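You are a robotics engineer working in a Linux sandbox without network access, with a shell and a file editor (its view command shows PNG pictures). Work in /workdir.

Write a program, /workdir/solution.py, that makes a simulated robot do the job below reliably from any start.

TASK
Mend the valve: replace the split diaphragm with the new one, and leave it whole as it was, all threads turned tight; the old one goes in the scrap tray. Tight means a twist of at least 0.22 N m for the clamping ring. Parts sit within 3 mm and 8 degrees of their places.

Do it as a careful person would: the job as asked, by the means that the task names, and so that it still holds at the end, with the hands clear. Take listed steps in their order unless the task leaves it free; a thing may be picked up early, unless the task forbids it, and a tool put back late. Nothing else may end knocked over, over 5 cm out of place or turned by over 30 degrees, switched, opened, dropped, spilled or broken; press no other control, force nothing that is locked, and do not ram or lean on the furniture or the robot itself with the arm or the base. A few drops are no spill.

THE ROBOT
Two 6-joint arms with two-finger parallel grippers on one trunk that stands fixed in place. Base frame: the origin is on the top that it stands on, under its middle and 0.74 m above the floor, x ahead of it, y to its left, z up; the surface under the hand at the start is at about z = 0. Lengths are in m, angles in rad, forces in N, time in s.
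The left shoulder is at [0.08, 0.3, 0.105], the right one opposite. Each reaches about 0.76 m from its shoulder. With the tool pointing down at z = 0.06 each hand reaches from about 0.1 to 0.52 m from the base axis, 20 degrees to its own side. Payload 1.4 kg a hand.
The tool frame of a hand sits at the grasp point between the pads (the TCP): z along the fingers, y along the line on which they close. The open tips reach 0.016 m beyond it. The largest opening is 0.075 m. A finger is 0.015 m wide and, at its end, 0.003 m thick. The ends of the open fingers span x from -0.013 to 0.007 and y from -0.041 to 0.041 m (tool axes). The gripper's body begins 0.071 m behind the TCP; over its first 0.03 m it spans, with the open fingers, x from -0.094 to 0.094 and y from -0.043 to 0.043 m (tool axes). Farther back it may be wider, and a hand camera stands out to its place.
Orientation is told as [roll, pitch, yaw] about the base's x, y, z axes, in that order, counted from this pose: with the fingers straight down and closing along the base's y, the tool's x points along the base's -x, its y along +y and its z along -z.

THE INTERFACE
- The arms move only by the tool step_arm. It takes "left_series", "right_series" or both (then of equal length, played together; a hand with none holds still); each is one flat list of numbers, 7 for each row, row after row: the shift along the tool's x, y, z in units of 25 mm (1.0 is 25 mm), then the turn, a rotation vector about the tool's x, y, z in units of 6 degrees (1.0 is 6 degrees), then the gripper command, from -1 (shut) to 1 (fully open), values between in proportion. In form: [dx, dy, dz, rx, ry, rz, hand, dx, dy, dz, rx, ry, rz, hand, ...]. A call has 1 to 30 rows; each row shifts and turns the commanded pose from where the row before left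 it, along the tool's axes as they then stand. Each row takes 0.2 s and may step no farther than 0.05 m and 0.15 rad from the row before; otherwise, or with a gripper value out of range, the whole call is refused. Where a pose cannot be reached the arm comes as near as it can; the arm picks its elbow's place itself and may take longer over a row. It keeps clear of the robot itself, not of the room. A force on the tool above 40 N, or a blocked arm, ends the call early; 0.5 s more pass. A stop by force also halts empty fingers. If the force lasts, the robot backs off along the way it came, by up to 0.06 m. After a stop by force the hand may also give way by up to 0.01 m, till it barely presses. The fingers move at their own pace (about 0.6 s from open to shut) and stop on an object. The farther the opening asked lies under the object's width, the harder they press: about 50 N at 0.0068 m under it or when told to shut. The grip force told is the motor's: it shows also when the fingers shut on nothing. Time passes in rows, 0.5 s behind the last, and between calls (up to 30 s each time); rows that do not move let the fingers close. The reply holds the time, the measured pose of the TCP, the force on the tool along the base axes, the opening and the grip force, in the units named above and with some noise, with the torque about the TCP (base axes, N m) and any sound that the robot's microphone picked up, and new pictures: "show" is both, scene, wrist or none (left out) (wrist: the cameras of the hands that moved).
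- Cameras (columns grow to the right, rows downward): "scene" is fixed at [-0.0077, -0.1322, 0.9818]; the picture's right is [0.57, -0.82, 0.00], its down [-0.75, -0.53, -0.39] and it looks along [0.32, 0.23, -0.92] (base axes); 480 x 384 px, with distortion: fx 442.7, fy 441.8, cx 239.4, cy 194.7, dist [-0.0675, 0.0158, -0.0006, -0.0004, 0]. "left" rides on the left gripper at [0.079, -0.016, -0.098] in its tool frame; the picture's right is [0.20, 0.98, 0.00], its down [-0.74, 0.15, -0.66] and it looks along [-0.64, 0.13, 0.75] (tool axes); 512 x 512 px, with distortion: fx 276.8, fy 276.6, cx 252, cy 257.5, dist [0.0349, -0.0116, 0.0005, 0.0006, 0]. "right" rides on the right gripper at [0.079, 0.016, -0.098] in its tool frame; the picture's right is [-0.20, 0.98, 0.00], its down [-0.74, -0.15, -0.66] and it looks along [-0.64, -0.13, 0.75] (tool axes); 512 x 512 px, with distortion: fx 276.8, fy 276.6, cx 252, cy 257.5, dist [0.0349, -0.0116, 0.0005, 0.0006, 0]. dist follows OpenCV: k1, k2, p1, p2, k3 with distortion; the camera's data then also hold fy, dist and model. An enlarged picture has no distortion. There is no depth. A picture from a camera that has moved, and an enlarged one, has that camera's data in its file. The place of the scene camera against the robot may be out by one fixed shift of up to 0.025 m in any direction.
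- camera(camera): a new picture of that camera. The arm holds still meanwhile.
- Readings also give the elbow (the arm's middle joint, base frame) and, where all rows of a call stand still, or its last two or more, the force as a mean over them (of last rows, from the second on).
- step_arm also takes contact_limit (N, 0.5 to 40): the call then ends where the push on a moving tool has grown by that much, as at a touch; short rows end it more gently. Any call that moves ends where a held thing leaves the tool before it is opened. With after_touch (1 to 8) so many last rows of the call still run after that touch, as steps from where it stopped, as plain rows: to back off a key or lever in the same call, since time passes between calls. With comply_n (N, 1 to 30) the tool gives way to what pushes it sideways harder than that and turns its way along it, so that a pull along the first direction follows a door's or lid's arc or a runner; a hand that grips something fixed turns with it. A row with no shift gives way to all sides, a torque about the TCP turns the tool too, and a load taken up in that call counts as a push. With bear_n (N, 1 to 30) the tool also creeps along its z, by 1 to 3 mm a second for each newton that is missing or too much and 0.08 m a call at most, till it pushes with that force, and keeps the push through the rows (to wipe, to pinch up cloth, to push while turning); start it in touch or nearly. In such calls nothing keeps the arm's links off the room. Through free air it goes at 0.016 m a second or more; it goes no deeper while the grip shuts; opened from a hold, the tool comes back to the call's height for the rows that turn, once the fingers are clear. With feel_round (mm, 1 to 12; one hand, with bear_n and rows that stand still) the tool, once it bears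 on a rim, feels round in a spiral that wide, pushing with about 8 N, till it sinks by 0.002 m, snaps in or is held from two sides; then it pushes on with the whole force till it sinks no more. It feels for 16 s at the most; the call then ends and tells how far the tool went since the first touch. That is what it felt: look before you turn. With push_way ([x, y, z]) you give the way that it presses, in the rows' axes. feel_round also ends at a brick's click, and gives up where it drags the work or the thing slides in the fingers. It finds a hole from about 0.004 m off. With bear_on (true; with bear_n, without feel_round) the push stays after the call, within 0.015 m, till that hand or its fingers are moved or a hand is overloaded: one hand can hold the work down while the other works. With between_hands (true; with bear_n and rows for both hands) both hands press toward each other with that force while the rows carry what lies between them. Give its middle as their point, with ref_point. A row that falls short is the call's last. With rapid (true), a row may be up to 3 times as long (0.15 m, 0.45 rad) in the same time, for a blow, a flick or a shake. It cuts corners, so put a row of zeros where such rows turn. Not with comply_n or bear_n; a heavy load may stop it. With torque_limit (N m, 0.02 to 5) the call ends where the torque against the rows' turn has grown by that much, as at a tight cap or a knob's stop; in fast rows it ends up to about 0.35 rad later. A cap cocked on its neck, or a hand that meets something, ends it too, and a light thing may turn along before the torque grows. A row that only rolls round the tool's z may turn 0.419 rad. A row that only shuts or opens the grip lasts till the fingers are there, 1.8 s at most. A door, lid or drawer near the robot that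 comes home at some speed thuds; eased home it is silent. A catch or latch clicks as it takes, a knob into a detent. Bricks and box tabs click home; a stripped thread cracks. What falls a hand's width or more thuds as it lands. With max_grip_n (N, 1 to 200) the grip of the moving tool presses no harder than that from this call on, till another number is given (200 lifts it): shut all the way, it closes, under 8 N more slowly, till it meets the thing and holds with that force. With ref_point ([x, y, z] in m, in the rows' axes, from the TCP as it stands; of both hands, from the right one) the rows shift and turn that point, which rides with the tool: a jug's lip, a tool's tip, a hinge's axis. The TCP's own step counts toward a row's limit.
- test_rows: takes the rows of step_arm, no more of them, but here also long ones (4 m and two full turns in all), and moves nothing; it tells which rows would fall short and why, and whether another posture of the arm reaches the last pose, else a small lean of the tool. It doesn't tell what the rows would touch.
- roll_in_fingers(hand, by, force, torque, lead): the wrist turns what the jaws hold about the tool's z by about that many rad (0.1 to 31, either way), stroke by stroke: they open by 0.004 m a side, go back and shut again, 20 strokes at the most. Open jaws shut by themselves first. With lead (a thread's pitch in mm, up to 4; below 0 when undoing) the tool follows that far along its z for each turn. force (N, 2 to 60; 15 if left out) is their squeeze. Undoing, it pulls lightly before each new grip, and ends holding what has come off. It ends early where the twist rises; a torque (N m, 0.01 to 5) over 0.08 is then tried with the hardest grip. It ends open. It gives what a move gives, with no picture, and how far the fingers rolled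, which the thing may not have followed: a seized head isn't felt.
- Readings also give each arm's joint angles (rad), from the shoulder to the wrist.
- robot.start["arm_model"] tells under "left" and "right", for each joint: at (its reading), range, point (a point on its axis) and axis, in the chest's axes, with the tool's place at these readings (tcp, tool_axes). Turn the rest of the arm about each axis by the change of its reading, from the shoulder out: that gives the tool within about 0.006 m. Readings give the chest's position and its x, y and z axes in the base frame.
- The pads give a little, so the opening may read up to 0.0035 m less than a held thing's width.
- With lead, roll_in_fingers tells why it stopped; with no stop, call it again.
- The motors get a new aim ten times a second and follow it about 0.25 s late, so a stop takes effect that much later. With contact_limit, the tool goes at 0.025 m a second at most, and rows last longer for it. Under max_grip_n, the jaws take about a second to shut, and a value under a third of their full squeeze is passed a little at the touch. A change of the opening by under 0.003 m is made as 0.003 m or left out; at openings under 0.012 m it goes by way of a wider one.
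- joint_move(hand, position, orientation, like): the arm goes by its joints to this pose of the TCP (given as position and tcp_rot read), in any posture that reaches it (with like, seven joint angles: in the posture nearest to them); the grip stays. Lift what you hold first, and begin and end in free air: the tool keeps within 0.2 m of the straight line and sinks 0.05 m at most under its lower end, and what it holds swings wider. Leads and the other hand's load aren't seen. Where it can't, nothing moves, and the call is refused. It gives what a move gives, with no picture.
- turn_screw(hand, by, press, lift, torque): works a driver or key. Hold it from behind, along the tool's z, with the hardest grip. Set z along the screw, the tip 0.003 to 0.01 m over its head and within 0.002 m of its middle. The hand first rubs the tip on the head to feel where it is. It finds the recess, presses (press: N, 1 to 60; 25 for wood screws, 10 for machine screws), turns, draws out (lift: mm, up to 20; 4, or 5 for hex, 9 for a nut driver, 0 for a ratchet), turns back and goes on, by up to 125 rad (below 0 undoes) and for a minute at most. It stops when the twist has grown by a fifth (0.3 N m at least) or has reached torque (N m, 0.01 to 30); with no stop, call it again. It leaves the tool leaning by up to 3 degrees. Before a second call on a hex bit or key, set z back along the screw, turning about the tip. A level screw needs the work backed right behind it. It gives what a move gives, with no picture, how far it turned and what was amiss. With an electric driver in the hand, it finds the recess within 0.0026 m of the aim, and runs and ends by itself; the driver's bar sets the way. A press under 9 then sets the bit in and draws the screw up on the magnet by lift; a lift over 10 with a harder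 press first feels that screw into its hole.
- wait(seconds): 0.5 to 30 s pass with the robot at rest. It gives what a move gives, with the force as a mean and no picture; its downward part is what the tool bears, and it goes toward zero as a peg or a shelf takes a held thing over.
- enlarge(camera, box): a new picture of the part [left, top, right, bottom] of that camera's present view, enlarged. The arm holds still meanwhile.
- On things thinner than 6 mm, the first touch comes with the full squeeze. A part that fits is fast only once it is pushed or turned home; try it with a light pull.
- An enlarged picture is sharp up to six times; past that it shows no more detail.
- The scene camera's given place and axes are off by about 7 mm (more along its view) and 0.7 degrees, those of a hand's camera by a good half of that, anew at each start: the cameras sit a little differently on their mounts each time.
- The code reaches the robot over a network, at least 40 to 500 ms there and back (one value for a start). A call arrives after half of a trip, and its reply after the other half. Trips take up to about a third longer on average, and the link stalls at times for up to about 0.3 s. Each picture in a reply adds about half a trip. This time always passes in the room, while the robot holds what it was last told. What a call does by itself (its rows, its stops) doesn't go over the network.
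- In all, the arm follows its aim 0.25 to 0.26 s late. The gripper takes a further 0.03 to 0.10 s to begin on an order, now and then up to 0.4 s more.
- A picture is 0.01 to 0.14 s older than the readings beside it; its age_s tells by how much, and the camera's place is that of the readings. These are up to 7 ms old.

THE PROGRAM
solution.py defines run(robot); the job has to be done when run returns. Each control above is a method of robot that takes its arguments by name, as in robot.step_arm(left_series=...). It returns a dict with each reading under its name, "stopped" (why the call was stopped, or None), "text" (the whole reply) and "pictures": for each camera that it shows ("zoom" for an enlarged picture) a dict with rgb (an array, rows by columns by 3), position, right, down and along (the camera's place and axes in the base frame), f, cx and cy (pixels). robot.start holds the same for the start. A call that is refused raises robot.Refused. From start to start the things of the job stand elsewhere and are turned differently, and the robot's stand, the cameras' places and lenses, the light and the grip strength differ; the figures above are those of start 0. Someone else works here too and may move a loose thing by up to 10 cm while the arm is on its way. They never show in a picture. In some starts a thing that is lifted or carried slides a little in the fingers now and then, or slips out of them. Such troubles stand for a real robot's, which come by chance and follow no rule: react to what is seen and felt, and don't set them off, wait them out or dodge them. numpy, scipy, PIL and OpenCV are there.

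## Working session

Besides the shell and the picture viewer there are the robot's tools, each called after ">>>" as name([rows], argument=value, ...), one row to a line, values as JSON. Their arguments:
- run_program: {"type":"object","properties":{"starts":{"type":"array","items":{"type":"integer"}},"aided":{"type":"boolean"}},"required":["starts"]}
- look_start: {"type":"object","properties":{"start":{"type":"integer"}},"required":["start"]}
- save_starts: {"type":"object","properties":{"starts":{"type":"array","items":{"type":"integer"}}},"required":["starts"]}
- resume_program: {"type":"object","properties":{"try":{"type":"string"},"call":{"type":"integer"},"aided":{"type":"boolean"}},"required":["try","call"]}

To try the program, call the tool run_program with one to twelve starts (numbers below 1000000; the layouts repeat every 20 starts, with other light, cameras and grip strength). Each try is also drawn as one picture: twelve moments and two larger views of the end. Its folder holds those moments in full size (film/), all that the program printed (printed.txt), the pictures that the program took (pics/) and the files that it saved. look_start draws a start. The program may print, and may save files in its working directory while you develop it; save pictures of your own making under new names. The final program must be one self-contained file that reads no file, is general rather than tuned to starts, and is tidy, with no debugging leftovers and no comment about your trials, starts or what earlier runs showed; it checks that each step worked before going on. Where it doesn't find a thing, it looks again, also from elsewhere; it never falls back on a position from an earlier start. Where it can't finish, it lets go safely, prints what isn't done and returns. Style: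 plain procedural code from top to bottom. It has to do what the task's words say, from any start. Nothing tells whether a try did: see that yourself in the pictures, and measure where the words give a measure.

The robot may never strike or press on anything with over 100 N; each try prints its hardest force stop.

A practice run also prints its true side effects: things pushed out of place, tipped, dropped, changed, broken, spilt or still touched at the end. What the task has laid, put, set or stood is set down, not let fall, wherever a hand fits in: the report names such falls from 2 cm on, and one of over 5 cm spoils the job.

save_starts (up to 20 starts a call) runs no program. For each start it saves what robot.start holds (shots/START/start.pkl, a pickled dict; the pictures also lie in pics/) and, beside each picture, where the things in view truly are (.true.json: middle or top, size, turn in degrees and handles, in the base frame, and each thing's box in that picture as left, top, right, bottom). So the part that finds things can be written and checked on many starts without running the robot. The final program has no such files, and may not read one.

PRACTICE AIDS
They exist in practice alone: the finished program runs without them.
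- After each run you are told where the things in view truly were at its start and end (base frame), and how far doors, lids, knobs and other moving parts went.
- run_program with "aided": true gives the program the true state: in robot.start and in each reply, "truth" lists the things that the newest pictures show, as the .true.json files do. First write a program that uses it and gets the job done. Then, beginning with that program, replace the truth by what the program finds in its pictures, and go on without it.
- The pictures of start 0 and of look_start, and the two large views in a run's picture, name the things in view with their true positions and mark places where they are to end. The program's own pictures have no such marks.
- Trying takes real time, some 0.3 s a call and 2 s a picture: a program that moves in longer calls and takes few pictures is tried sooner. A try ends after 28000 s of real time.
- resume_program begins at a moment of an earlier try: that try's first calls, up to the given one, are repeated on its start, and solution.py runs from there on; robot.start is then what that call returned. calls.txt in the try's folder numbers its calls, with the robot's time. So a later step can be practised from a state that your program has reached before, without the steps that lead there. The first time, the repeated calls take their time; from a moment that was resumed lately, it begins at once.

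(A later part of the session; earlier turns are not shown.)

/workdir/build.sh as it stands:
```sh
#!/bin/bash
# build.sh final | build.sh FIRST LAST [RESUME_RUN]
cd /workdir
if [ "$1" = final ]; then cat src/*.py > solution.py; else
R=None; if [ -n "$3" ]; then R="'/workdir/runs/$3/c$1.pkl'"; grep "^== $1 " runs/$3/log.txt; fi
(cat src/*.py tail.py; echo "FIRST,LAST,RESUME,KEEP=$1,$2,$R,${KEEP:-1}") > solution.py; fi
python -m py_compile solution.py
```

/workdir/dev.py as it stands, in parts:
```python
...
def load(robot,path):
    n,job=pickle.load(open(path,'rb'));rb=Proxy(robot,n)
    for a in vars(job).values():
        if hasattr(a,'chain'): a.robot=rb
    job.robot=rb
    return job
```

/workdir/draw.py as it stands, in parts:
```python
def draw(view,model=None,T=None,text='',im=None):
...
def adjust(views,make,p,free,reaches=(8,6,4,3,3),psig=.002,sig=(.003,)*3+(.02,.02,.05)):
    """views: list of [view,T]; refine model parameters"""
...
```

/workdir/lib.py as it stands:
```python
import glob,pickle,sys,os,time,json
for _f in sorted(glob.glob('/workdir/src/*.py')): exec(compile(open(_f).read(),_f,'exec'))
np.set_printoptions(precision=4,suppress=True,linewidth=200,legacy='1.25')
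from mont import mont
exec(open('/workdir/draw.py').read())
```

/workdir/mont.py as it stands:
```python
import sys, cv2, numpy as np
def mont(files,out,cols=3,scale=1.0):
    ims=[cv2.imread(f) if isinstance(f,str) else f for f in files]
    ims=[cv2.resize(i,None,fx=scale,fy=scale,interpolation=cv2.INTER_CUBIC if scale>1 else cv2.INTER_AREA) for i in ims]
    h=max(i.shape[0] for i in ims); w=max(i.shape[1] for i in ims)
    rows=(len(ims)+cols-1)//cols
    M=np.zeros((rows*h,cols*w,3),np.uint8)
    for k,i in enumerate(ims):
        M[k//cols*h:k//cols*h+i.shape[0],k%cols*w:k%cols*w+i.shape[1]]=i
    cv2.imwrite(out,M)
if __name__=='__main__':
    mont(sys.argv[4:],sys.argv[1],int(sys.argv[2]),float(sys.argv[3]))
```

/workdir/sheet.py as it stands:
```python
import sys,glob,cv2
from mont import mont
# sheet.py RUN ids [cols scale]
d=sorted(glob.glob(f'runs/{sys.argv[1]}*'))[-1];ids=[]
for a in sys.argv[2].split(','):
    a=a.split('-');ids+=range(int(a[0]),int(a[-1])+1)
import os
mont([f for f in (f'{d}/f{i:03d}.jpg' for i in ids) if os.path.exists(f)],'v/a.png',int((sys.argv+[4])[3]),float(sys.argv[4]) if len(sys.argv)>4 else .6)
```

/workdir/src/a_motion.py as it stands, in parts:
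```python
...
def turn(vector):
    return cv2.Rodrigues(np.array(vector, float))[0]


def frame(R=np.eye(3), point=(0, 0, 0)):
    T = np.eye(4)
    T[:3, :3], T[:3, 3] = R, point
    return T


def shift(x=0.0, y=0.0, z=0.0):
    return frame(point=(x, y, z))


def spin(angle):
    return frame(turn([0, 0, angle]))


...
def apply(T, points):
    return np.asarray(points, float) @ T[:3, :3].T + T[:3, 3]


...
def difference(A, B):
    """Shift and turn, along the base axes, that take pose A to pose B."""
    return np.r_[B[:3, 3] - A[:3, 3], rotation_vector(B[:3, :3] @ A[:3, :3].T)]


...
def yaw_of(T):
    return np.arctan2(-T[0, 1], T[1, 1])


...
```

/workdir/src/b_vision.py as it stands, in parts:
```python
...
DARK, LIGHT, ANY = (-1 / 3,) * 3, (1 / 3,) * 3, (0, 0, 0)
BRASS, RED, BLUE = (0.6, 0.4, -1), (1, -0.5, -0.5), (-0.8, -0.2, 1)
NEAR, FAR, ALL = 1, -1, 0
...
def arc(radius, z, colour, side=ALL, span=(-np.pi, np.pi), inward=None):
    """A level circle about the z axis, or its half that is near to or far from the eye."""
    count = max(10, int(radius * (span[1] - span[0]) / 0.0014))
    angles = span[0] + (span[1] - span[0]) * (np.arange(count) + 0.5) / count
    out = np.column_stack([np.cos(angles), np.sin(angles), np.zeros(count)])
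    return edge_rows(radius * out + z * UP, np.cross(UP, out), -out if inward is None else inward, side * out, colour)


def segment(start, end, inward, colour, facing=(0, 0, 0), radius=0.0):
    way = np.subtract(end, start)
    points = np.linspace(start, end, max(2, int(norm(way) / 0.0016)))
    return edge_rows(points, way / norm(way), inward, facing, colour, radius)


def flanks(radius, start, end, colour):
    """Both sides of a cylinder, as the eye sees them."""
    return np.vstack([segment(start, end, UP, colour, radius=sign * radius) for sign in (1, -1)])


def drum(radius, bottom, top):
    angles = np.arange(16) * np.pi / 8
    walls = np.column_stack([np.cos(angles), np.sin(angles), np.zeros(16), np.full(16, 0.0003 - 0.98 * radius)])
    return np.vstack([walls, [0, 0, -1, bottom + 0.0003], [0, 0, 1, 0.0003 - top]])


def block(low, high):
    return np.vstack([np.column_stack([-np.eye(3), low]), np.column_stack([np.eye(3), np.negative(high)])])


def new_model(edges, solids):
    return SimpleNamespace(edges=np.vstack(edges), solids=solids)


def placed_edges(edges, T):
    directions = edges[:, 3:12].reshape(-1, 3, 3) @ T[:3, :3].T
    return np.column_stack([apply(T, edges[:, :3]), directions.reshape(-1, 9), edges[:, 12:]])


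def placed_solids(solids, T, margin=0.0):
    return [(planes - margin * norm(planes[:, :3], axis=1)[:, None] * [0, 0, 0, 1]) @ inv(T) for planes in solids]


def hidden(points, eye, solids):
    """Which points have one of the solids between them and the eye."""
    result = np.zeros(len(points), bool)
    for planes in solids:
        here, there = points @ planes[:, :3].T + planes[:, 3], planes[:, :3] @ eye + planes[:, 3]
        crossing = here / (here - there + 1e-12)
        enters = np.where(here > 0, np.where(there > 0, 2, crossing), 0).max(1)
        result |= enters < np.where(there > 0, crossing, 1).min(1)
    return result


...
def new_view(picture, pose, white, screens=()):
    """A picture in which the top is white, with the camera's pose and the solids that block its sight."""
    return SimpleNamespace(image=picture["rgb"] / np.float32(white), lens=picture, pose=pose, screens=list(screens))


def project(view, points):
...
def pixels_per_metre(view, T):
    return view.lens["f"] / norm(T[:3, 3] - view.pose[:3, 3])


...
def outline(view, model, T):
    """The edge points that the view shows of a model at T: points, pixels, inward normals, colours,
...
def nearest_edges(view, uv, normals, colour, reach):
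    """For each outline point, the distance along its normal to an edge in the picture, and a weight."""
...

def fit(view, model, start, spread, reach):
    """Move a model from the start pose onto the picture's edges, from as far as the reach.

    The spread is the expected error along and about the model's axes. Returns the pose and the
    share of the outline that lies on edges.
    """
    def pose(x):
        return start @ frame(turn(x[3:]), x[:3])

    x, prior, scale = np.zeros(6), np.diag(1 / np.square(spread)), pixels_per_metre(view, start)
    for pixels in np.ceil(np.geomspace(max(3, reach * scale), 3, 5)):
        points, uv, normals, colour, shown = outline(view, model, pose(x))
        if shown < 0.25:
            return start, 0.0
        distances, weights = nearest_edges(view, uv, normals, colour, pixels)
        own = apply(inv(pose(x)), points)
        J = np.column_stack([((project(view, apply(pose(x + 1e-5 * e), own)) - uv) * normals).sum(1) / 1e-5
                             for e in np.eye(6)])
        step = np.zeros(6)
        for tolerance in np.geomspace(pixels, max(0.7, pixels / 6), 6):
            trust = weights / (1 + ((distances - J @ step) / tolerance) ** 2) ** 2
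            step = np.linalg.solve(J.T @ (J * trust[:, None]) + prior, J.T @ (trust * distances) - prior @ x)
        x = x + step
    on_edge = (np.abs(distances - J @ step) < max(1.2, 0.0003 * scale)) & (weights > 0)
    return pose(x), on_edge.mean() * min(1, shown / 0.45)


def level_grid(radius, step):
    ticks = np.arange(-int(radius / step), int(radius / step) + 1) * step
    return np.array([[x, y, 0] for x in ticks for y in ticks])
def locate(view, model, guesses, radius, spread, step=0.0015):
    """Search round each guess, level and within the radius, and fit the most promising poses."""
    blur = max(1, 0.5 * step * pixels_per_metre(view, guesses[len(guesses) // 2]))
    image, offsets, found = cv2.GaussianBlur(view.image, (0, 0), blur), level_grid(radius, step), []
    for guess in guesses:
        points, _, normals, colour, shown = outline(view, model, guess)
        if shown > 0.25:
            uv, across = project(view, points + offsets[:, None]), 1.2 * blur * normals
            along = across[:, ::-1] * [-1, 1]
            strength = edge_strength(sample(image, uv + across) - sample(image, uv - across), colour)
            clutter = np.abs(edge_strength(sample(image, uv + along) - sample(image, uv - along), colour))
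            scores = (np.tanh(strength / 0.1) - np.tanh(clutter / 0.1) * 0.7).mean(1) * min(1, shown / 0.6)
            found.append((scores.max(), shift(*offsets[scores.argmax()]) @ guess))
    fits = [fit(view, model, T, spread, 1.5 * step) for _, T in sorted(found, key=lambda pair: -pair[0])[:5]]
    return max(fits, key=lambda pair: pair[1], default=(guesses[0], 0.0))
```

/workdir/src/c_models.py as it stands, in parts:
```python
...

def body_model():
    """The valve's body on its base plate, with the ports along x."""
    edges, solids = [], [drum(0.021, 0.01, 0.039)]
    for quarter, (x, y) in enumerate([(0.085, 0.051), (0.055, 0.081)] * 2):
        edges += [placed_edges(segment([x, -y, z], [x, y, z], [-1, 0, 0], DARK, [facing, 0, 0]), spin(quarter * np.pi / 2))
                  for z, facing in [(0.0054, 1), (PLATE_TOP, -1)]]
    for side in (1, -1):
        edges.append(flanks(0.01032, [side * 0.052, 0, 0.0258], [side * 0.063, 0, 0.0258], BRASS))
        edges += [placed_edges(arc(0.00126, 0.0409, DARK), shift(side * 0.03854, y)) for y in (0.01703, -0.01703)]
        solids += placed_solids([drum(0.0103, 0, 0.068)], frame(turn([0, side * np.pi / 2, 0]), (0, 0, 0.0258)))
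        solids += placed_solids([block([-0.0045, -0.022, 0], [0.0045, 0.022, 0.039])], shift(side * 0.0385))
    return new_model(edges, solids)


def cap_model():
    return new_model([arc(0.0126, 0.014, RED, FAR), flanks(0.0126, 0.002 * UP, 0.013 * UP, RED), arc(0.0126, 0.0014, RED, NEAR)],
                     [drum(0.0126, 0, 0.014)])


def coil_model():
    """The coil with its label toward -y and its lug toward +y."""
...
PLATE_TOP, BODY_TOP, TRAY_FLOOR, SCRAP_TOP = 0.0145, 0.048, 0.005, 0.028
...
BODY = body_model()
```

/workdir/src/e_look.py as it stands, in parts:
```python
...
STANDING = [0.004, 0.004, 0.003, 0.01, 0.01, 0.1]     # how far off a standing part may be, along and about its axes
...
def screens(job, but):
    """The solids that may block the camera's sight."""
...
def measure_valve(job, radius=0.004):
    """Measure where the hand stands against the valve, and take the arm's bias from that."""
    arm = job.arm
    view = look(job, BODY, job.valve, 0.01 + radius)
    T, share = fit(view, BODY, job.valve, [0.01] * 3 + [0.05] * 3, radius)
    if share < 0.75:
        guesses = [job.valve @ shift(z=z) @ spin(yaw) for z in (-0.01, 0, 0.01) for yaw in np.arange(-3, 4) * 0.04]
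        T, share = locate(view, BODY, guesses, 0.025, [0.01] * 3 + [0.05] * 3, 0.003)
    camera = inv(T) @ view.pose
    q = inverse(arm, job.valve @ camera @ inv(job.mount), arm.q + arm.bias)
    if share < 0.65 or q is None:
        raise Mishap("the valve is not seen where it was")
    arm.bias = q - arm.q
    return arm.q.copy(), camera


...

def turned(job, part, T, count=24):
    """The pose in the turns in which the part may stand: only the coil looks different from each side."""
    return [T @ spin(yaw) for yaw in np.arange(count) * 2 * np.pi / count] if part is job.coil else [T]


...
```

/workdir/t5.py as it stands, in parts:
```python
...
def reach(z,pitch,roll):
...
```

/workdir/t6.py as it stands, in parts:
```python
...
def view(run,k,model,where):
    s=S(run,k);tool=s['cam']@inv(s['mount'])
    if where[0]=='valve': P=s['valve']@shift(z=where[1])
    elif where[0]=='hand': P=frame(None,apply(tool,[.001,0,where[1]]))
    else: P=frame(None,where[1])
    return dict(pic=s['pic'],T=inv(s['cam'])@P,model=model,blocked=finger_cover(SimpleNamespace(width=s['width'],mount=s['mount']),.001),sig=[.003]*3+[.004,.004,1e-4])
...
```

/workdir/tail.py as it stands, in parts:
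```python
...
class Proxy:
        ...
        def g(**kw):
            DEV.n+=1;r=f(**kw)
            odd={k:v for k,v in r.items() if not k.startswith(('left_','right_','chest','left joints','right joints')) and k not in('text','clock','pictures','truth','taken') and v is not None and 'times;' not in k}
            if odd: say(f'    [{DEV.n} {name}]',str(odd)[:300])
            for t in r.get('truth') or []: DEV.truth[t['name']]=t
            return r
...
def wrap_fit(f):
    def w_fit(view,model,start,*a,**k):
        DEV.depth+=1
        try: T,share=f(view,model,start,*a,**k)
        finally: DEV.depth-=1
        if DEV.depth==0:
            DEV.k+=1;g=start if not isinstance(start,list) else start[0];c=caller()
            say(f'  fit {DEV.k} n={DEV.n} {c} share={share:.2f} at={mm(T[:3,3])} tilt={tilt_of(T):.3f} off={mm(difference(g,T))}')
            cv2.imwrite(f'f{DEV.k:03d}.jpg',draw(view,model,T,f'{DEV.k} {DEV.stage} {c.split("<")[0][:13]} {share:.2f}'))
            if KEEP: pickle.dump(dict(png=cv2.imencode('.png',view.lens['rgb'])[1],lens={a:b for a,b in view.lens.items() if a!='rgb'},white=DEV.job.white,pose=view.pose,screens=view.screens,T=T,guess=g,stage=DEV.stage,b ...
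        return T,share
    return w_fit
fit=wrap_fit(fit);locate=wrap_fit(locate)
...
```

```bash
cd /workdir && cut -c1-190 runs/019_start0/log.txt | grep -v "^  File\|^    [a-z]* =" | head -90; python sheet.py 019 1-30 5 .55
```

```text
== 0 make room call 0 real 0
    move make_room err=[ 0.1  1.4 -1. ] n=1 t=3 tip=[ 250.1 -458.6  124. ] F=[1.46, -0.67, 0.79] Tz=0.01 w=74.9 pull=[-13 -17  13 -10   8  -7]
== 1 calibrate call 1 real 1
    move calibrate_camera err=[-1.9  1.4 -0.3] n=2 t=8 tip=[188.2 410.8 149.7] F=[1.24, 0.51, 1.39] Tz=0.02 w=74.9 pull=[ -1 -13  13  11   4  -4]
  fit 1 n=3 calibrate_camera share=1.00 at=[191.7 410.5 152.9] tilt=3.040 off=[ 3.2 -0.4  5.1  0.6  0.2 -0.3]
== 2 find the valve call 3 real 3
  fit 2 n=4 spot_valve<find_valve share=0.86 at=[194.5  45.7  17.1] tilt=0.005 off=[ -5.4  -4.5  17.1  -1.8   4.4 621.2]
  fit 3 n=4 spot_valve<find_valve share=0.36 at=[537.4 154.1   0.7] tilt=0.003 off=[   9.5  -15.5    0.7    0.3    2.7 1493. ]
  fit 4 n=4 spot_valve<find_valve share=0.42 at=[582.4 146.7  -9.1] tilt=0.003 off=[   2.6   -0.6   -9.1   -0.6    3.8 3019.6]
    move find_valve err=[-3.6 -0.3 -1.5] n=5 t=17 tip=[191.4  45.9 165.5] F=[-0.64, 1.92, -1.25] Tz=-0.01 w=74.9 pull=[  7  14 -21   9   9   8]
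  fit 5 n=6 spot_valve<find_valve share=0.92 at=[191.2  65.    3.3] tilt=0.052 off=[ -6.    1.3   3.3  24.4  46.8 656. ]
    move find_valve err=[ 0.4  1.  -1.7] n=7 t=20 tip=[210.9  59.6 148.3] F=[0.81, -1.56, 0.79] Tz=0.02 w=74.9 pull=[ -8 -15   8  -7 -10   8]
  fit 6 n=8 measure_valve<find_valve share=0.91 at=[211.   59.5  -0.2] tilt=0.004 off=[ 0.6  0.9 -0.2 -1.1  3.4  7.5]
    move find_valve err=[ 0.6  0.6 -0.8] n=9 t=24 tip=[212.5  60.6 139.2] F=[0.76, -1.59, 1.03] Tz=-0.04 w=74.9 pull=[ -7 -18  11 -10 -11  13]
  fit 7 n=10 measure_valve<find_valve share=0.94 at=[212.5  60.   -0.5] tilt=0.006 off=[ 0.6  0.  -0.5  3.   5.  -2.5]
    move find_valve err=[ 0.  -1.2 -0.1] n=11 t=30 tip=[213.2  59.4 139.9] F=[1.18, -1.47, 0.97] Tz=0.04 w=74.9 pull=[  7 -18  13  -6   8 -12]
  fit 8 n=12 measure_valve<find_valve share=0.90 at=[213.7  59.    1.1] tilt=0.005 off=[ 0.5 -1.6  1.1 -1.3 -5.  -8.7]
    move find_valve err=[-0.5 -1.4  0.4] n=13 t=35 tip=[215.8 140.4 170.4] F=[0.71, -1.19, 0.85] Tz=-0.02 w=74.9 pull=[-11 -19  14  10  -8   8]
  fit 9 n=14 measure_valve<find_valve share=0.69 at=[212.9  64.2  -1.5] tilt=0.010 off=[ 1.2  2.4 -1.5 10.1 -0.9  3.4]
  fit 10 n=14 measure_valve<find_valve share=0.79 at=[212.5  66.9   1.7] tilt=0.011 off=[  0.8   5.2  11.7  10.5   1.4 122.6]
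    move find_valve err=[-1.6  0.5  3.1] n=15 t=38 tip=[133.   96.8 173.1] F=[-0.34, 1.25, -1.45] Tz=0.0 w=74.9 pull=[  4   9 -25  16  12  -6]
  fit 11 n=16 measure_valve<find_valve share=0.82 at=[211.6  66.9  -0.9] tilt=0.004 off=[ 2.7  0.4 -0.9 -2.6 -3.3 -4.2]
    move find_valve err=[0.9 0.1 0.4] n=17 t=41 tip=[228.4  37.7 135.4] F=[-1.41, 1.56, -1.06] Tz=0.0 w=74.9 pull=[ -8  11 -18 -11   7   0]
  fit 12 n=18 measure_valve<find_valve share=0.99 at=[211.4  61.9  -0.2] tilt=0.003 off=[ 0.  -1.  -0.2  0.9 -3.3  1.9]
== 3 coil call 18 real 19
    move travel<note_coil err=[0.5 0.3 1.4] n=19 t=44 tip=[211.7  62.9 137.4] F=[0.81, -1.26, 0.77] Tz=0.01 w=74.9 pull=[ -3 -18  19 -14  -5  -6]
  fit 13 n=20 measure_valve<note_coil share=0.92 at=[210.3  62.2  -0.2] tilt=0.002 off=[-0.9 -0.4 -0.2 -1.4  1.4 -0.8]
  fit 14 n=21 measure_part<note_coil share=0.95 at=[211.4  62.5  59.2] tilt=0.001 off=[   0.2   -0.1    0.2    0.3   -1.4 -642. ]
== 4 survey call 21 real 21
    move travel<survey err=[-2.1 -0.1 -0.4] n=22 t=50 tip=[188.  409.2 149.6] F=[1.5, -0.1, 0.57] Tz=0.0 w=74.9 pull=[-17 -15  13  11 -13 -19]
    move travel<survey err=[0.4 0.6 0.3] n=24 t=54 tip=[230.3 308.9 150.3] F=[-0.08, 0.39, -0.83] Tz=-0.02 w=74.9 pull=[  2  -5 -23  -7 -10   3]
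    move travel<survey err=[ 0.7 -1.7 -0.5] n=26 t=57 tip=[225.9 185.2 149.5] F=[-0.98, 0.92, -1.24] Tz=0.0 w=74.9 pull=[  2   6 -19  -7   0   3]
    move travel<survey err=[-1.3 -0.8  1.1] n=28 t=61 tip=[253.3  -3.9 151.1] F=[-1.07, 2.22, -1.52] Tz=-0.02 w=74.9 pull=[  4  14 -24  16   6   1]
== 5 find the new diaphragm call 29 real 28
    move travel<hunt err=[-1.9  1.2 -0.9] n=30 t=67 tip=[275.6 303.4 149.1] F=[1.25, -0.34, 0.73] Tz=0.04 w=74.9 pull=[-11 -15  10  12  -4 -13]
  fit 15 n=31 hunt share=0.90 at=[289.2 210.5  -1.7] tilt=0.005 off=[121.7  48.   -1.7   4.4   3.2   0. ]
== 6 cap off call 31 real 31
    move travel<take err=[-0.2  0.2  1.3] n=32 t=72 tip=[211.   62.8 137.3] F=[-0.77, 1.92, -1.12] Tz=0.0 w=42.9 pull=[  9  16 -22  -9   8   6]
  fit 16 n=33 measure_valve<take share=0.90 at=[210.   61.5  -0.4] tilt=0.001 off=[-1.2 -1.1 -0.4 -0.4 -1.5 -1.2]
    move take<transfer err=[-0.3 -0.6  1.9] n=34 t=74 tip=[210.9  62.  130.9] F=[0.27, 0.16, 0.88] Tz=-0.01 w=42.9 pull=[ 10  11  17 -12   8   4]
  fit 17 n=35 measure_part<take share=0.81 at=[210.7  63.2  97.8] tilt=0.004 off=[-0.4  0.6  0.8 -3.8  1.9  0.3]
    move settle<take err=[-0.2 -0.7 -0.6] n=36 t=76 tip=[210.6  62.5 129.3] F=[0.33, 0.1, 0.91] Tz=-0.02 w=42.9 pull=[ 7  9 15 -9 12 11]
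    move descend<take err=[ 0.1 -0.1 -0.1] n=37 t=78 tip=[210.9  63.1 117.2] F=[0.35, 0.16, 0.73] Tz=0.0 w=42.9 pull=[ 11   8  19 -13  14  14]
    move descend<take err=[-0.1 -0.5 -0.2] n=38 t=80 tip=[210.6  62.7 107.6] F=[0.2, -0.05, 0.54] Tz=-0.01 w=42.9 pull=[ 5 10 15 -9 12 14]
   descend take<transfer [] -0.2 n=38 t=80 tip=[210.6  62.7 107.6] F=[0.2, -0.05, 0.54] Tz=-0.01 w=42.9 pull=[ 5 10 15 -9 12 14]
   set_fingers take<transfer [0]  n=39 t=82 tip=[210.4  62.6 107.6] F=[0.18, 0.17, 3.71] Tz=-0.06 w=24.7 pull=[  4   9  17 -11  11  12]
    [40 step_arm] {'heard': 'pop'}
    move take<transfer err=[ 0.9  0.1 -0.3] n=40 t=84 tip=[211.2  63.  120.7] F=[-0.93, 1.77, -1.26] Tz=0.03 w=24.7 pull=[  7  13 -22  13  10  10]
  fit 18 n=41 measure_held<take share=1.00 at=[211.7  62.6 120. ] tilt=0.044 off=[  0.5  -0.4  -3.7 -31.7 -28.7   0.2]
    move travel<park err=[-0.8  1.3 -1.6] n=42 t=88 tip=[246.7 286.3 119.4] F=[1.2, -0.31, 0.63] Tz=-0.03 w=24.7 pull=[-16 -13   6  17 -11 -19]
  fit 19 n=44 measure_held<park share=1.00 at=[247.  286.3 119.3] tilt=0.022 off=[  0.3   0.1  -3.2   3.2 -13.2  -0.2]
    move travel<park err=[ 0.9  1.8 -1.4] n=45 t=91 tip=[248.4 286.8  41.6] F=[0.06, -0.29, 0.26] Tz=0.03 w=24.7 pull=[-11   9   8  -3 -14 -17]
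    move park<transfer err=[ 0.5 -0.8  1.1] n=46 t=93 tip=[248.  284.2  18.1] F=[0.26, 0.17, 0.71] Tz=0.06 w=24.7 pull=[  6  10  14 -10 -11 -15]
    move descend<park err=[ 0.7  0.8 -0.1] n=47 t=95 tip=[248.2 285.8  12.9] F=[0.08, -0.29, 0.87] Tz=-0.01 w=24.7 pull=[-10  11  11  -6   7   6]
    move descend<park err=[-0.2  0.5  0.3] n=48 t=96 tip=[247.3 285.5   8.2] F=[0.04, -0.23, 0.8] Tz=0.0 w=24.7 pull=[ -9  13  11  -9 -13 -16]
    move descend<park err=[0.1 0.8 0. ] n=49 t=98 tip=[247.6 285.8   3.3] F=[-0.13, -0.59, 0.83] Tz=0.01 w=24.7 pull=[ -7  11  11  -8 -14 -12]
    move descend<park err=[-0.1 -0.3  4.8] n=50 t=100 tip=[247.4 284.7   3.1] F=[-0.22, 0.0, 7.41] Tz=0.03 w=24.7 pull=[  6  20  24 -30  -6 -10]
   descend park<transfer [] -1.9 n=50 t=100 tip=[247.4 284.7   3.1] F=[-0.22, 0.0, 7.41] Tz=0.03 w=24.7 pull=[  6  20  24 -30  -6 -10]
   relax let_go<park []  n=51 t=102 tip=[247.7 285.5   3.5] F=[-0.2, -0.27, 4.38] Tz=0.01 w=24.7 pull=[ 0 -2 -3  2 -1 -3]
   set_fingers let_go<park [0.0411]  n=52 t=103 tip=[247.8 285.5   3.6] F=[-0.61, 0.0, 0.12] Tz=-0.03 w=40.7 pull=[ 0 -2 -3  1 -1 -3]
    move let_go<park err=[-0.  -0.4 -0.3] n=53 t=105 tip=[247.8 284.9  38. ] F=[-0.4, 0.11, -1.16] Tz=0.01 w=40.7 pull=[ -2 -18 -20  14  -2  -5]
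  fit 20 n=54 measure_part<park share=0.85 at=[247.3 285.3   3.3] tilt=0.000 off=[-0.4 -0.1 -0.2 -0.5 -0.1 -0. ]
== 7 coil off call 54 real 49
Traceback (most recent call last):
<run_path>.Mishap: it is out of reach

end call 54
```

View /workdir/v/a.png

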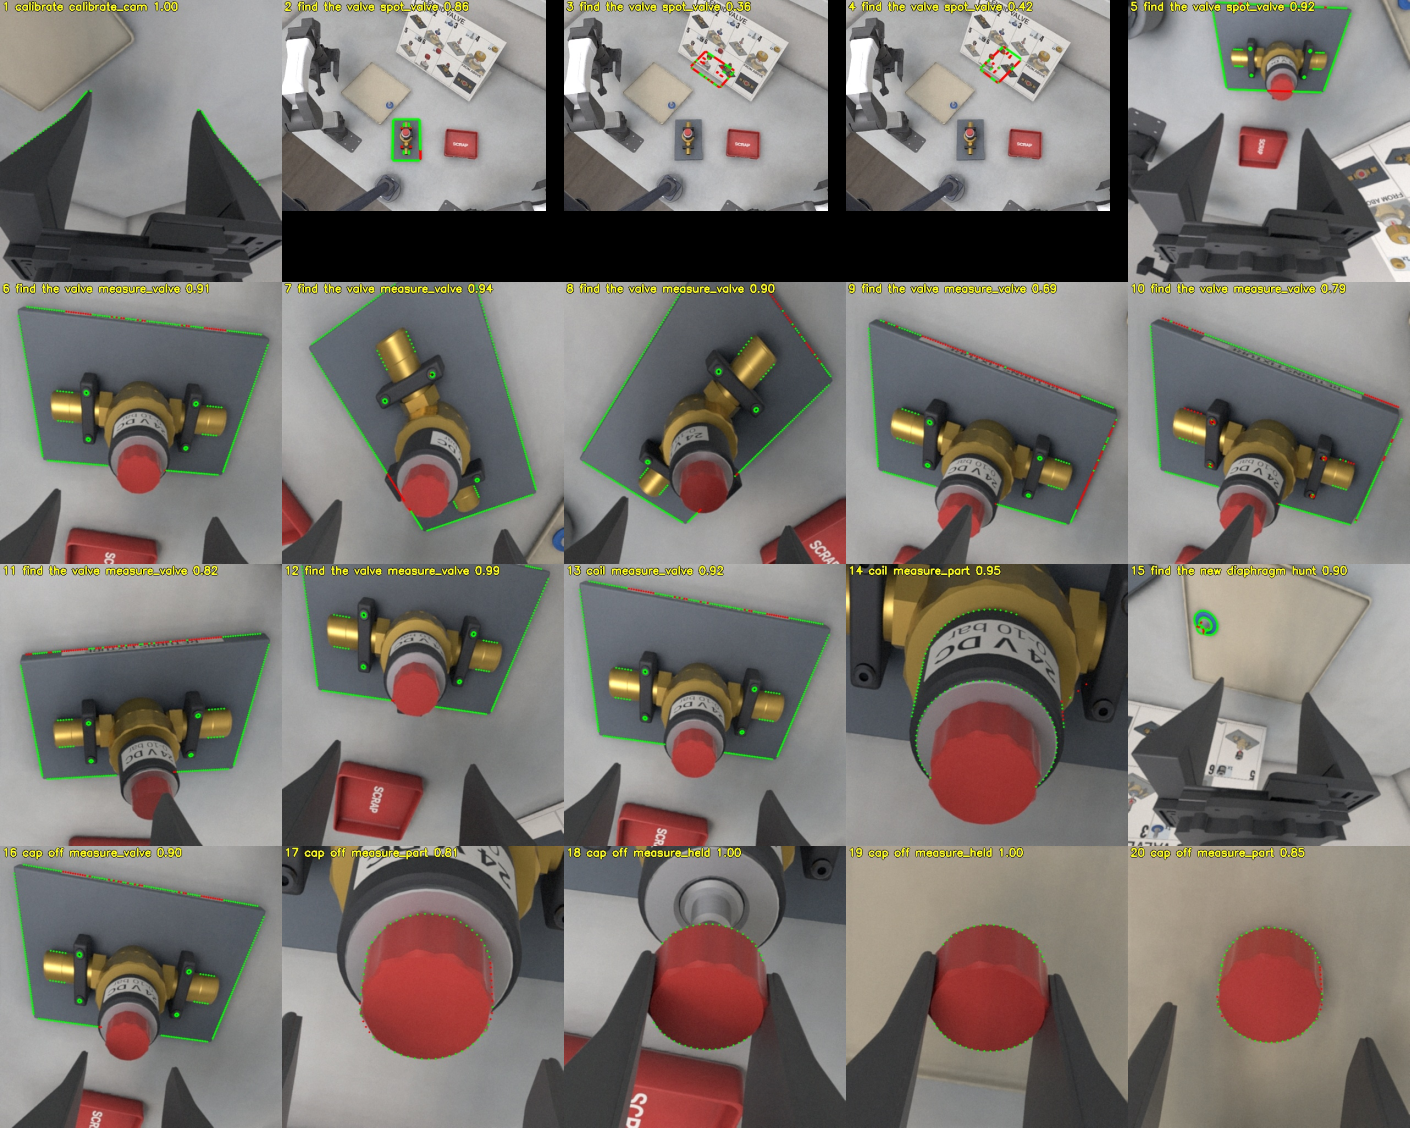

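```bash
cd /workdir && cat >> lib.py <<'EOF'
def load_fit(run,k):
    d=sorted(glob.glob(f'/workdir/runs/{run}*'))[-1];e=pickle.load(open(f'{d}/f{k:03d}.pkl','rb'))
    e['view']=new_view({**e['lens'],'rgb':cv2.imdecode(e['png'],1)},e['pose'],e['white'],e['screens']);return SimpleNamespace(**e)
EOF
cat > u3.py <<'EOF'
from lib import *
ims=[]
for k in (9,11,7,8):
    e=load_fit('019',k);ims.append(draw(e.view))
mont([ims[0][30:300],ims[1][90:360]],'v/a.png',1,2.2)
EOF
python u3.py
```

```text
(no output)
```

View /workdir/v/a.png

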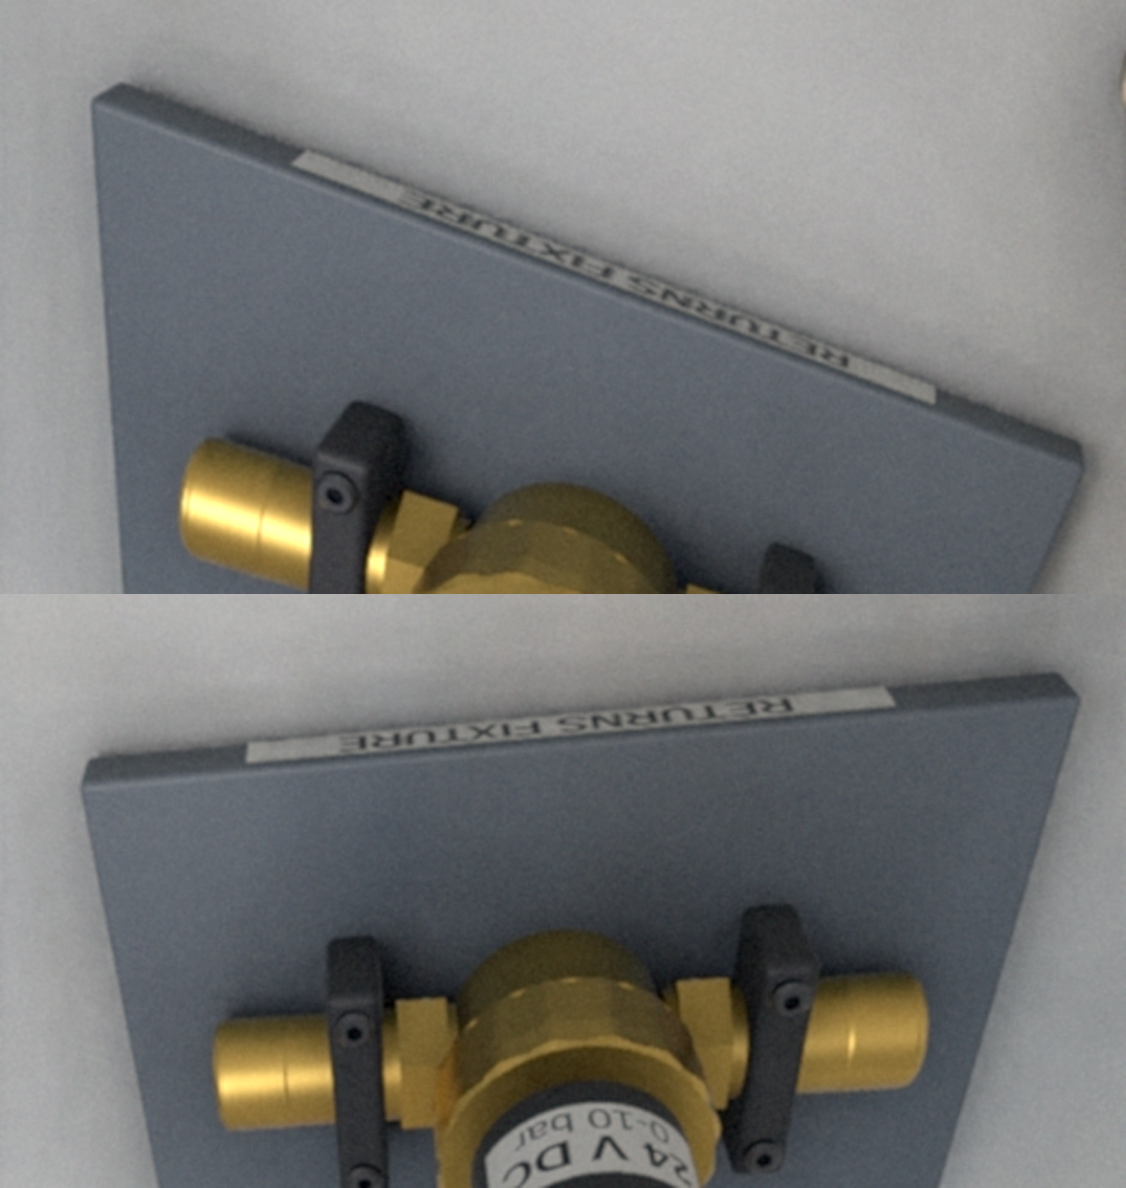

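```bash
cd /workdir && cat > u3.py <<'EOF'
from lib import *
def body(p,top=True):
    edges, solids = [], [drum(0.021, 0.01, 0.039)]
    for side in (1, -1):
        edges += [segment([side*p['hx'], -.051, z], [side*p['hx'], .051, z], [-side, 0, 0], DARK, [f*side, 0, 0]) for z,f in((p['z0'],1),(p['z1'],-1))]
        edges += [segment([a, side*p['hy'], z], [b, side*p['hy'], z], [0,-side, 0], DARK, [0,f*side, 0]) for z,f,a,b in((p['z0'],1,-.081,-.058),(p['z0'],1,.058,.081),(p['z1'],-1,-.081,.081))]
        edges.append(flanks(p['pr'], [side * 0.052, 0, p['pz']], [side * 0.063, 0, p['pz']], BRASS))
        edges += [placed_edges(arc(p['sr'], p['sz'], DARK), shift(side * p['sx'], y)) for y in (p['sy'], -p['sy'])]
        solids += placed_solids([drum(0.01, 0, 0.068)], frame(turn([0, side * np.pi / 2, 0]), (0, 0, p['pz'])))
        solids += placed_solids([block([-0.0045, -0.022, 0], [0.0045, 0.022, p['sz']-.002])], shift(side * 0.0385))
    if top:
        edges+=[arc(p['cr'],.111,RED,FAR),arc(p['cr'],p['cz'],RED,NEAR),arc(p['wr'],p['wz'],LIGHT),arc(p['rr'],p['rz'],BRASS,NEAR)]
        solids+=[drum(.0126,.097,.111),drum(.019,.059,.095),drum(.0242,.04,.059),block([-.008,-.025,.066],[.008,0,.088])]
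    return new_model(edges, solids)
p=dict(hx=.085,hy=.055,z0=.003,z1=.0135,pr=.0103,pz=.0258,sr=.00126,sz=.0409,sx=.0385,sy=.017,cr=.0126,cz=.0984,wr=.01708,wz=.0968,rr=.0246,rz=.0386)
V=[]
for k in (6,7,8,9,11,12,13,16):
    e=load_fit('019',k);e.view.screens=e.view.screens[:4];V.append([e.view,e.T])
p=adjust(V,body,p,[k for k in p if k not in('hx',)],(6,5,4,3,3,3,3),sig=[.003]*3+[.02]*3)
mont([draw(v,body(p),T) for v,T in V],'v/a.png',4,.7)
EOF
python u3.py
```

```text
inl 0.94 {'hy': (55.08, 0.03), 'z0': (4.88, 0.28), 'z1': (14.53, 0.21), 'pr': (10.32, 0.03), 'pz': (25.76, 0.15), 'sr': (1.26, 0.02), 'sz': (40.89, 0.13), 'sx': (38.55, 0.04), 'sy': (17.04, 0.04), 'cr': (12.49, 0.05), 'cz': (98.02, 0.19), 'wr': (17.13, 0.03), 'wz': (96.55, 0.11), 'rr': (24.86, 0.07), 'rz': (40.13, 0.27)}
```

View /workdir/v/a.png

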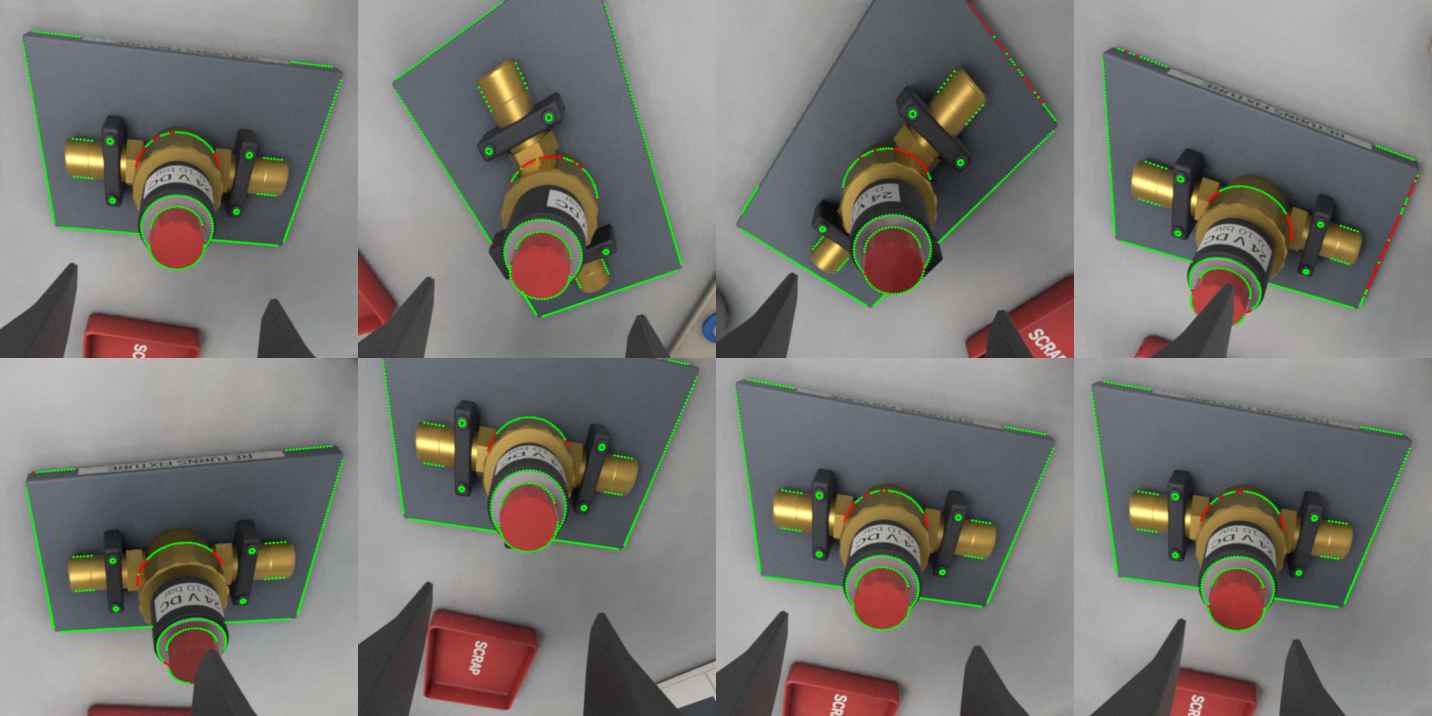

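```bash
cd /workdir && cat > ed.py <<'EOF'
import glob
def sub(old,new,count=1):
    hits=[f for f in glob.glob('/workdir/src/*.py')+['/workdir/tail.py'] if old in open(f).read()]
    assert len(hits)==1,(hits,old[:80])
    s=open(hits[0]).read();assert count==0 or s.count(old)==count,(s.count(old),old[:80])
    open(hits[0],'w').write(s.replace(old,new))
def fn(name,new):
    """replace a whole top-level function"""
    import re
    for f in glob.glob('/workdir/src/*.py'):
        s=open(f).read();m=re.search(r'^def '+name+r'\(.*?\n(?=\n\n\S|\n*\Z)',s,re.S|re.M)
        if m:
            t=s[:m.start()]+new.strip('\n')+'\n'+s[m.end():] if new else s[:m.start()]+s[m.end()+2:]
            open(f,'w').write(t);return
    raise KeyError(name)
EOF
python - <<'EOF'
from ed import *
fn('body_model','''
def body_model():
    """The valve's body on its base plate, with the ports along x. A label hides a long side's lower edge."""
    edges, solids = [], [drum(0.021, 0.01, 0.039)]
    for side in (1, -1):
        edges += [segment([side * 0.085, -0.051, z], [side * 0.085, 0.051, z], [-side, 0, 0], DARK, [facing * side, 0, 0])
                  for z, facing in [(0.005, 1), (PLATE_TOP, -1)]]
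        edges += [segment([a, side * 0.0551, z], [b, side * 0.0551, z], [0, -side, 0], DARK, [0, facing * side, 0])
                  for a, b, z, facing in [(-0.081, -0.058, 0.005, 1), (0.058, 0.081, 0.005, 1), (-0.081, 0.081, PLATE_TOP, -1)]]
        edges.append(flanks(0.01032, [side * 0.052, 0, 0.0258], [side * 0.063, 0, 0.0258], BRASS))
        edges += [placed_edges(arc(0.00126, 0.0409, DARK), shift(side * 0.03855, y)) for y in (0.01704, -0.01704)]
        solids += placed_solids([drum(0.0103, 0, 0.068)], frame(turn([0, side * np.pi / 2, 0]), (0, 0, 0.0258)))
        solids += placed_solids([block([-0.0045, -0.022, 0], [0.0045, 0.022, 0.039])], shift(side * 0.0385))
    return new_model(edges, solids)
''')
fn('fit','''
def fit(view, model, start, spread, reach):
    """Move a model from the start pose onto the picture's edges, from as far as the reach.

    The spread is the expected error along and about the model's axes. Returns the pose, the share
    of the outline that lies on edges, and how many more of its points do than do not.
    """
    def pose(x):
        return start @ frame(turn(x[3:]), x[:3])

    scale = pixels_per_metre(view, start)
    close = max(1.2, 0.0003 * scale)
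    x, prior = np.zeros(6), np.diag(np.square(1.5 * close / np.array(spread)))
    for pixels in np.ceil(np.geomspace(max(3, reach * scale), max(3, 1.5 * close), 5)):
        points, uv, normals, colour, shown = outline(view, model, pose(x))
        if shown < 0.25:
            return start, 0.0, -np.inf
        distances, weights = nearest_edges(view, uv, normals, colour, pixels)
        own = apply(inv(pose(x)), points)
        J = np.column_stack([((project(view, apply(pose(x + 1e-5 * e), own)) - uv) * normals).sum(1) / 1e-5
                             for e in np.eye(6)])
        step = np.zeros(6)
        for tolerance in np.geomspace(pixels, max(0.6 * close, pixels / 6), 6):
            trust = weights / (1 + ((distances - J @ step) / tolerance) ** 2) ** 2
            step = np.linalg.solve(J.T @ (J * trust[:, None]) + prior, J.T @ (trust * distances) - prior @ x)
        x = x + step
    on_edge = (np.abs(distances - J @ step) < close) & (weights > 0)
    return pose(x), on_edge.mean() * min(1, shown / 0.45), on_edge.sum() - (~on_edge).sum()
''')
sub("scores = (np.tanh(strength / 0.1) - np.tanh(clutter / 0.1) * 0.7).mean(1) * min(1, shown / 0.6)","scores = (np.tanh(strength / 0.1) - 0.7 * np.tanh(clutter / 0.1) - 0.1).sum(1)")
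sub("return max(fits, key=lambda pair: pair[1], default=(guesses[0], 0.0))","return max(fits, key=lambda result: result[2], default=(guesses[0], 0.0))[:2]")
sub("T, share = fit(view, BODY","T, share, _ = fit(view, BODY")
sub("try: T,share=f(view,model,start,*a,**k)","try: res=f(view,model,start,*a,**k);T,share=res[:2]")
sub("        return T,share\n","        return res\n")
sub("count=24","count=36")
EOF
cat > u4.py <<'EOF'
from lib import *
m=coil_model();ims=[]
for k in (14,7,8,9,11,12):
    e=load_fit('019',k);g=(e.T if k==14 else e.T@shift(z=.059));g=shift(*g[:3,3])@spin(yaw_of(e.valve))
    v=e.view;v.screens=v.screens[:4]+placed_solids(cap_model().solids,g@shift(z=.038));t0=time.time()
    T,s=locate(v,m,[g@spin(a+.09) for a in np.arange(36)*np.pi/18],.004,STANDING);print(k,s,mm if 0 else np.round(difference(g,T)*1000,1),time.time()-t0)
    ims.append(draw(v,m,T))
mont(ims,'v/a.png',3,.7)
EOF
python u4.py; ./build.sh 0 99
```

```text
14 0.815 [   -0.4     0.6     0.5    -2.5    13.1 -3119. ] 0.15520429611206055
7 0.819672131147541 [   0.    -0.3   -0.2   -6.    -9.4 3139.8] 0.1275174617767334
8 0.8486486486486486 [  -0.1    0.3    0.3   -2.9    8.4 3134.6] 0.12662363052368164
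9 0.8676470588235294 [   0.1   -0.7   -0.8    4.8   -3.7 3120.8] 0.1307833194732666
11 0.8955223880597015 [    0.2    -0.     -0.5     5.6     1.1 -3117.3] 0.13522958755493164
12 0.8851674641148325 [   -0.3     0.3     0.6    -2.      4.8 -3137.7] 0.15354180335998535
```

>>> run_program(starts=[0], aided=true)

```text
start 0: the program ran to its end; ended at 170 s after 90 calls; force stops 0; side effects: none; picture: runs/020_start0/film.png
truly, at the start (base frame, m): returned valve body middle [0.198, 0.054, 0.024], turned -145.0 degrees; new diaphragm middle [0.281, 0.202, 0.019], turned 41.0 degrees; solenoid coil middle [0.2, 0.051, 0.077], turned -145.0 degrees; clamping ring middle [0.198, 0.054, 0.049], turned -145.0 degrees; coil cap middle [0.198, 0.054, 0.104], turned -145.0 degrees; scrap tray top [0.306, -0.139, 0.004], turned -61.0 degrees; valve repair tray middle [0.298, 0.293, 0.006], turned -94.0 degrees; scrap tray middle [0.306, -0.139, 0.014], turned -61.0 degrees; solenoid valve leaflet middle [0.603, 0.131, 0.133], turned -94.0 degrees
truly, at the end (base frame, m): returned valve body middle [0.198, 0.054, 0.024], turned -145.0 degrees; new diaphragm middle [0.281, 0.202, 0.019], turned 41.0 degrees; core tube middle [0.198, 0.054, 0.077], turned -145.0 degrees; solenoid coil middle [0.358, 0.249, 0.024], turned -100.0 degrees; clamping ring middle [0.198, 0.054, 0.049], turned -145.0 degrees; scrap tray top [0.306, -0.139, 0.004], turned -61.0 degrees; scrap tray middle [0.306, -0.139, 0.014], turned -61.0 degrees; valve repair tray middle [0.298, 0.293, 0.006], turned -94.0 degrees; solenoid valve leaflet middle [0.603, 0.131, 0.133], turned -94.0 degrees
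FAILED 8 unscrew Mishap('a pose is out of reach')
calls 90 real 67
```

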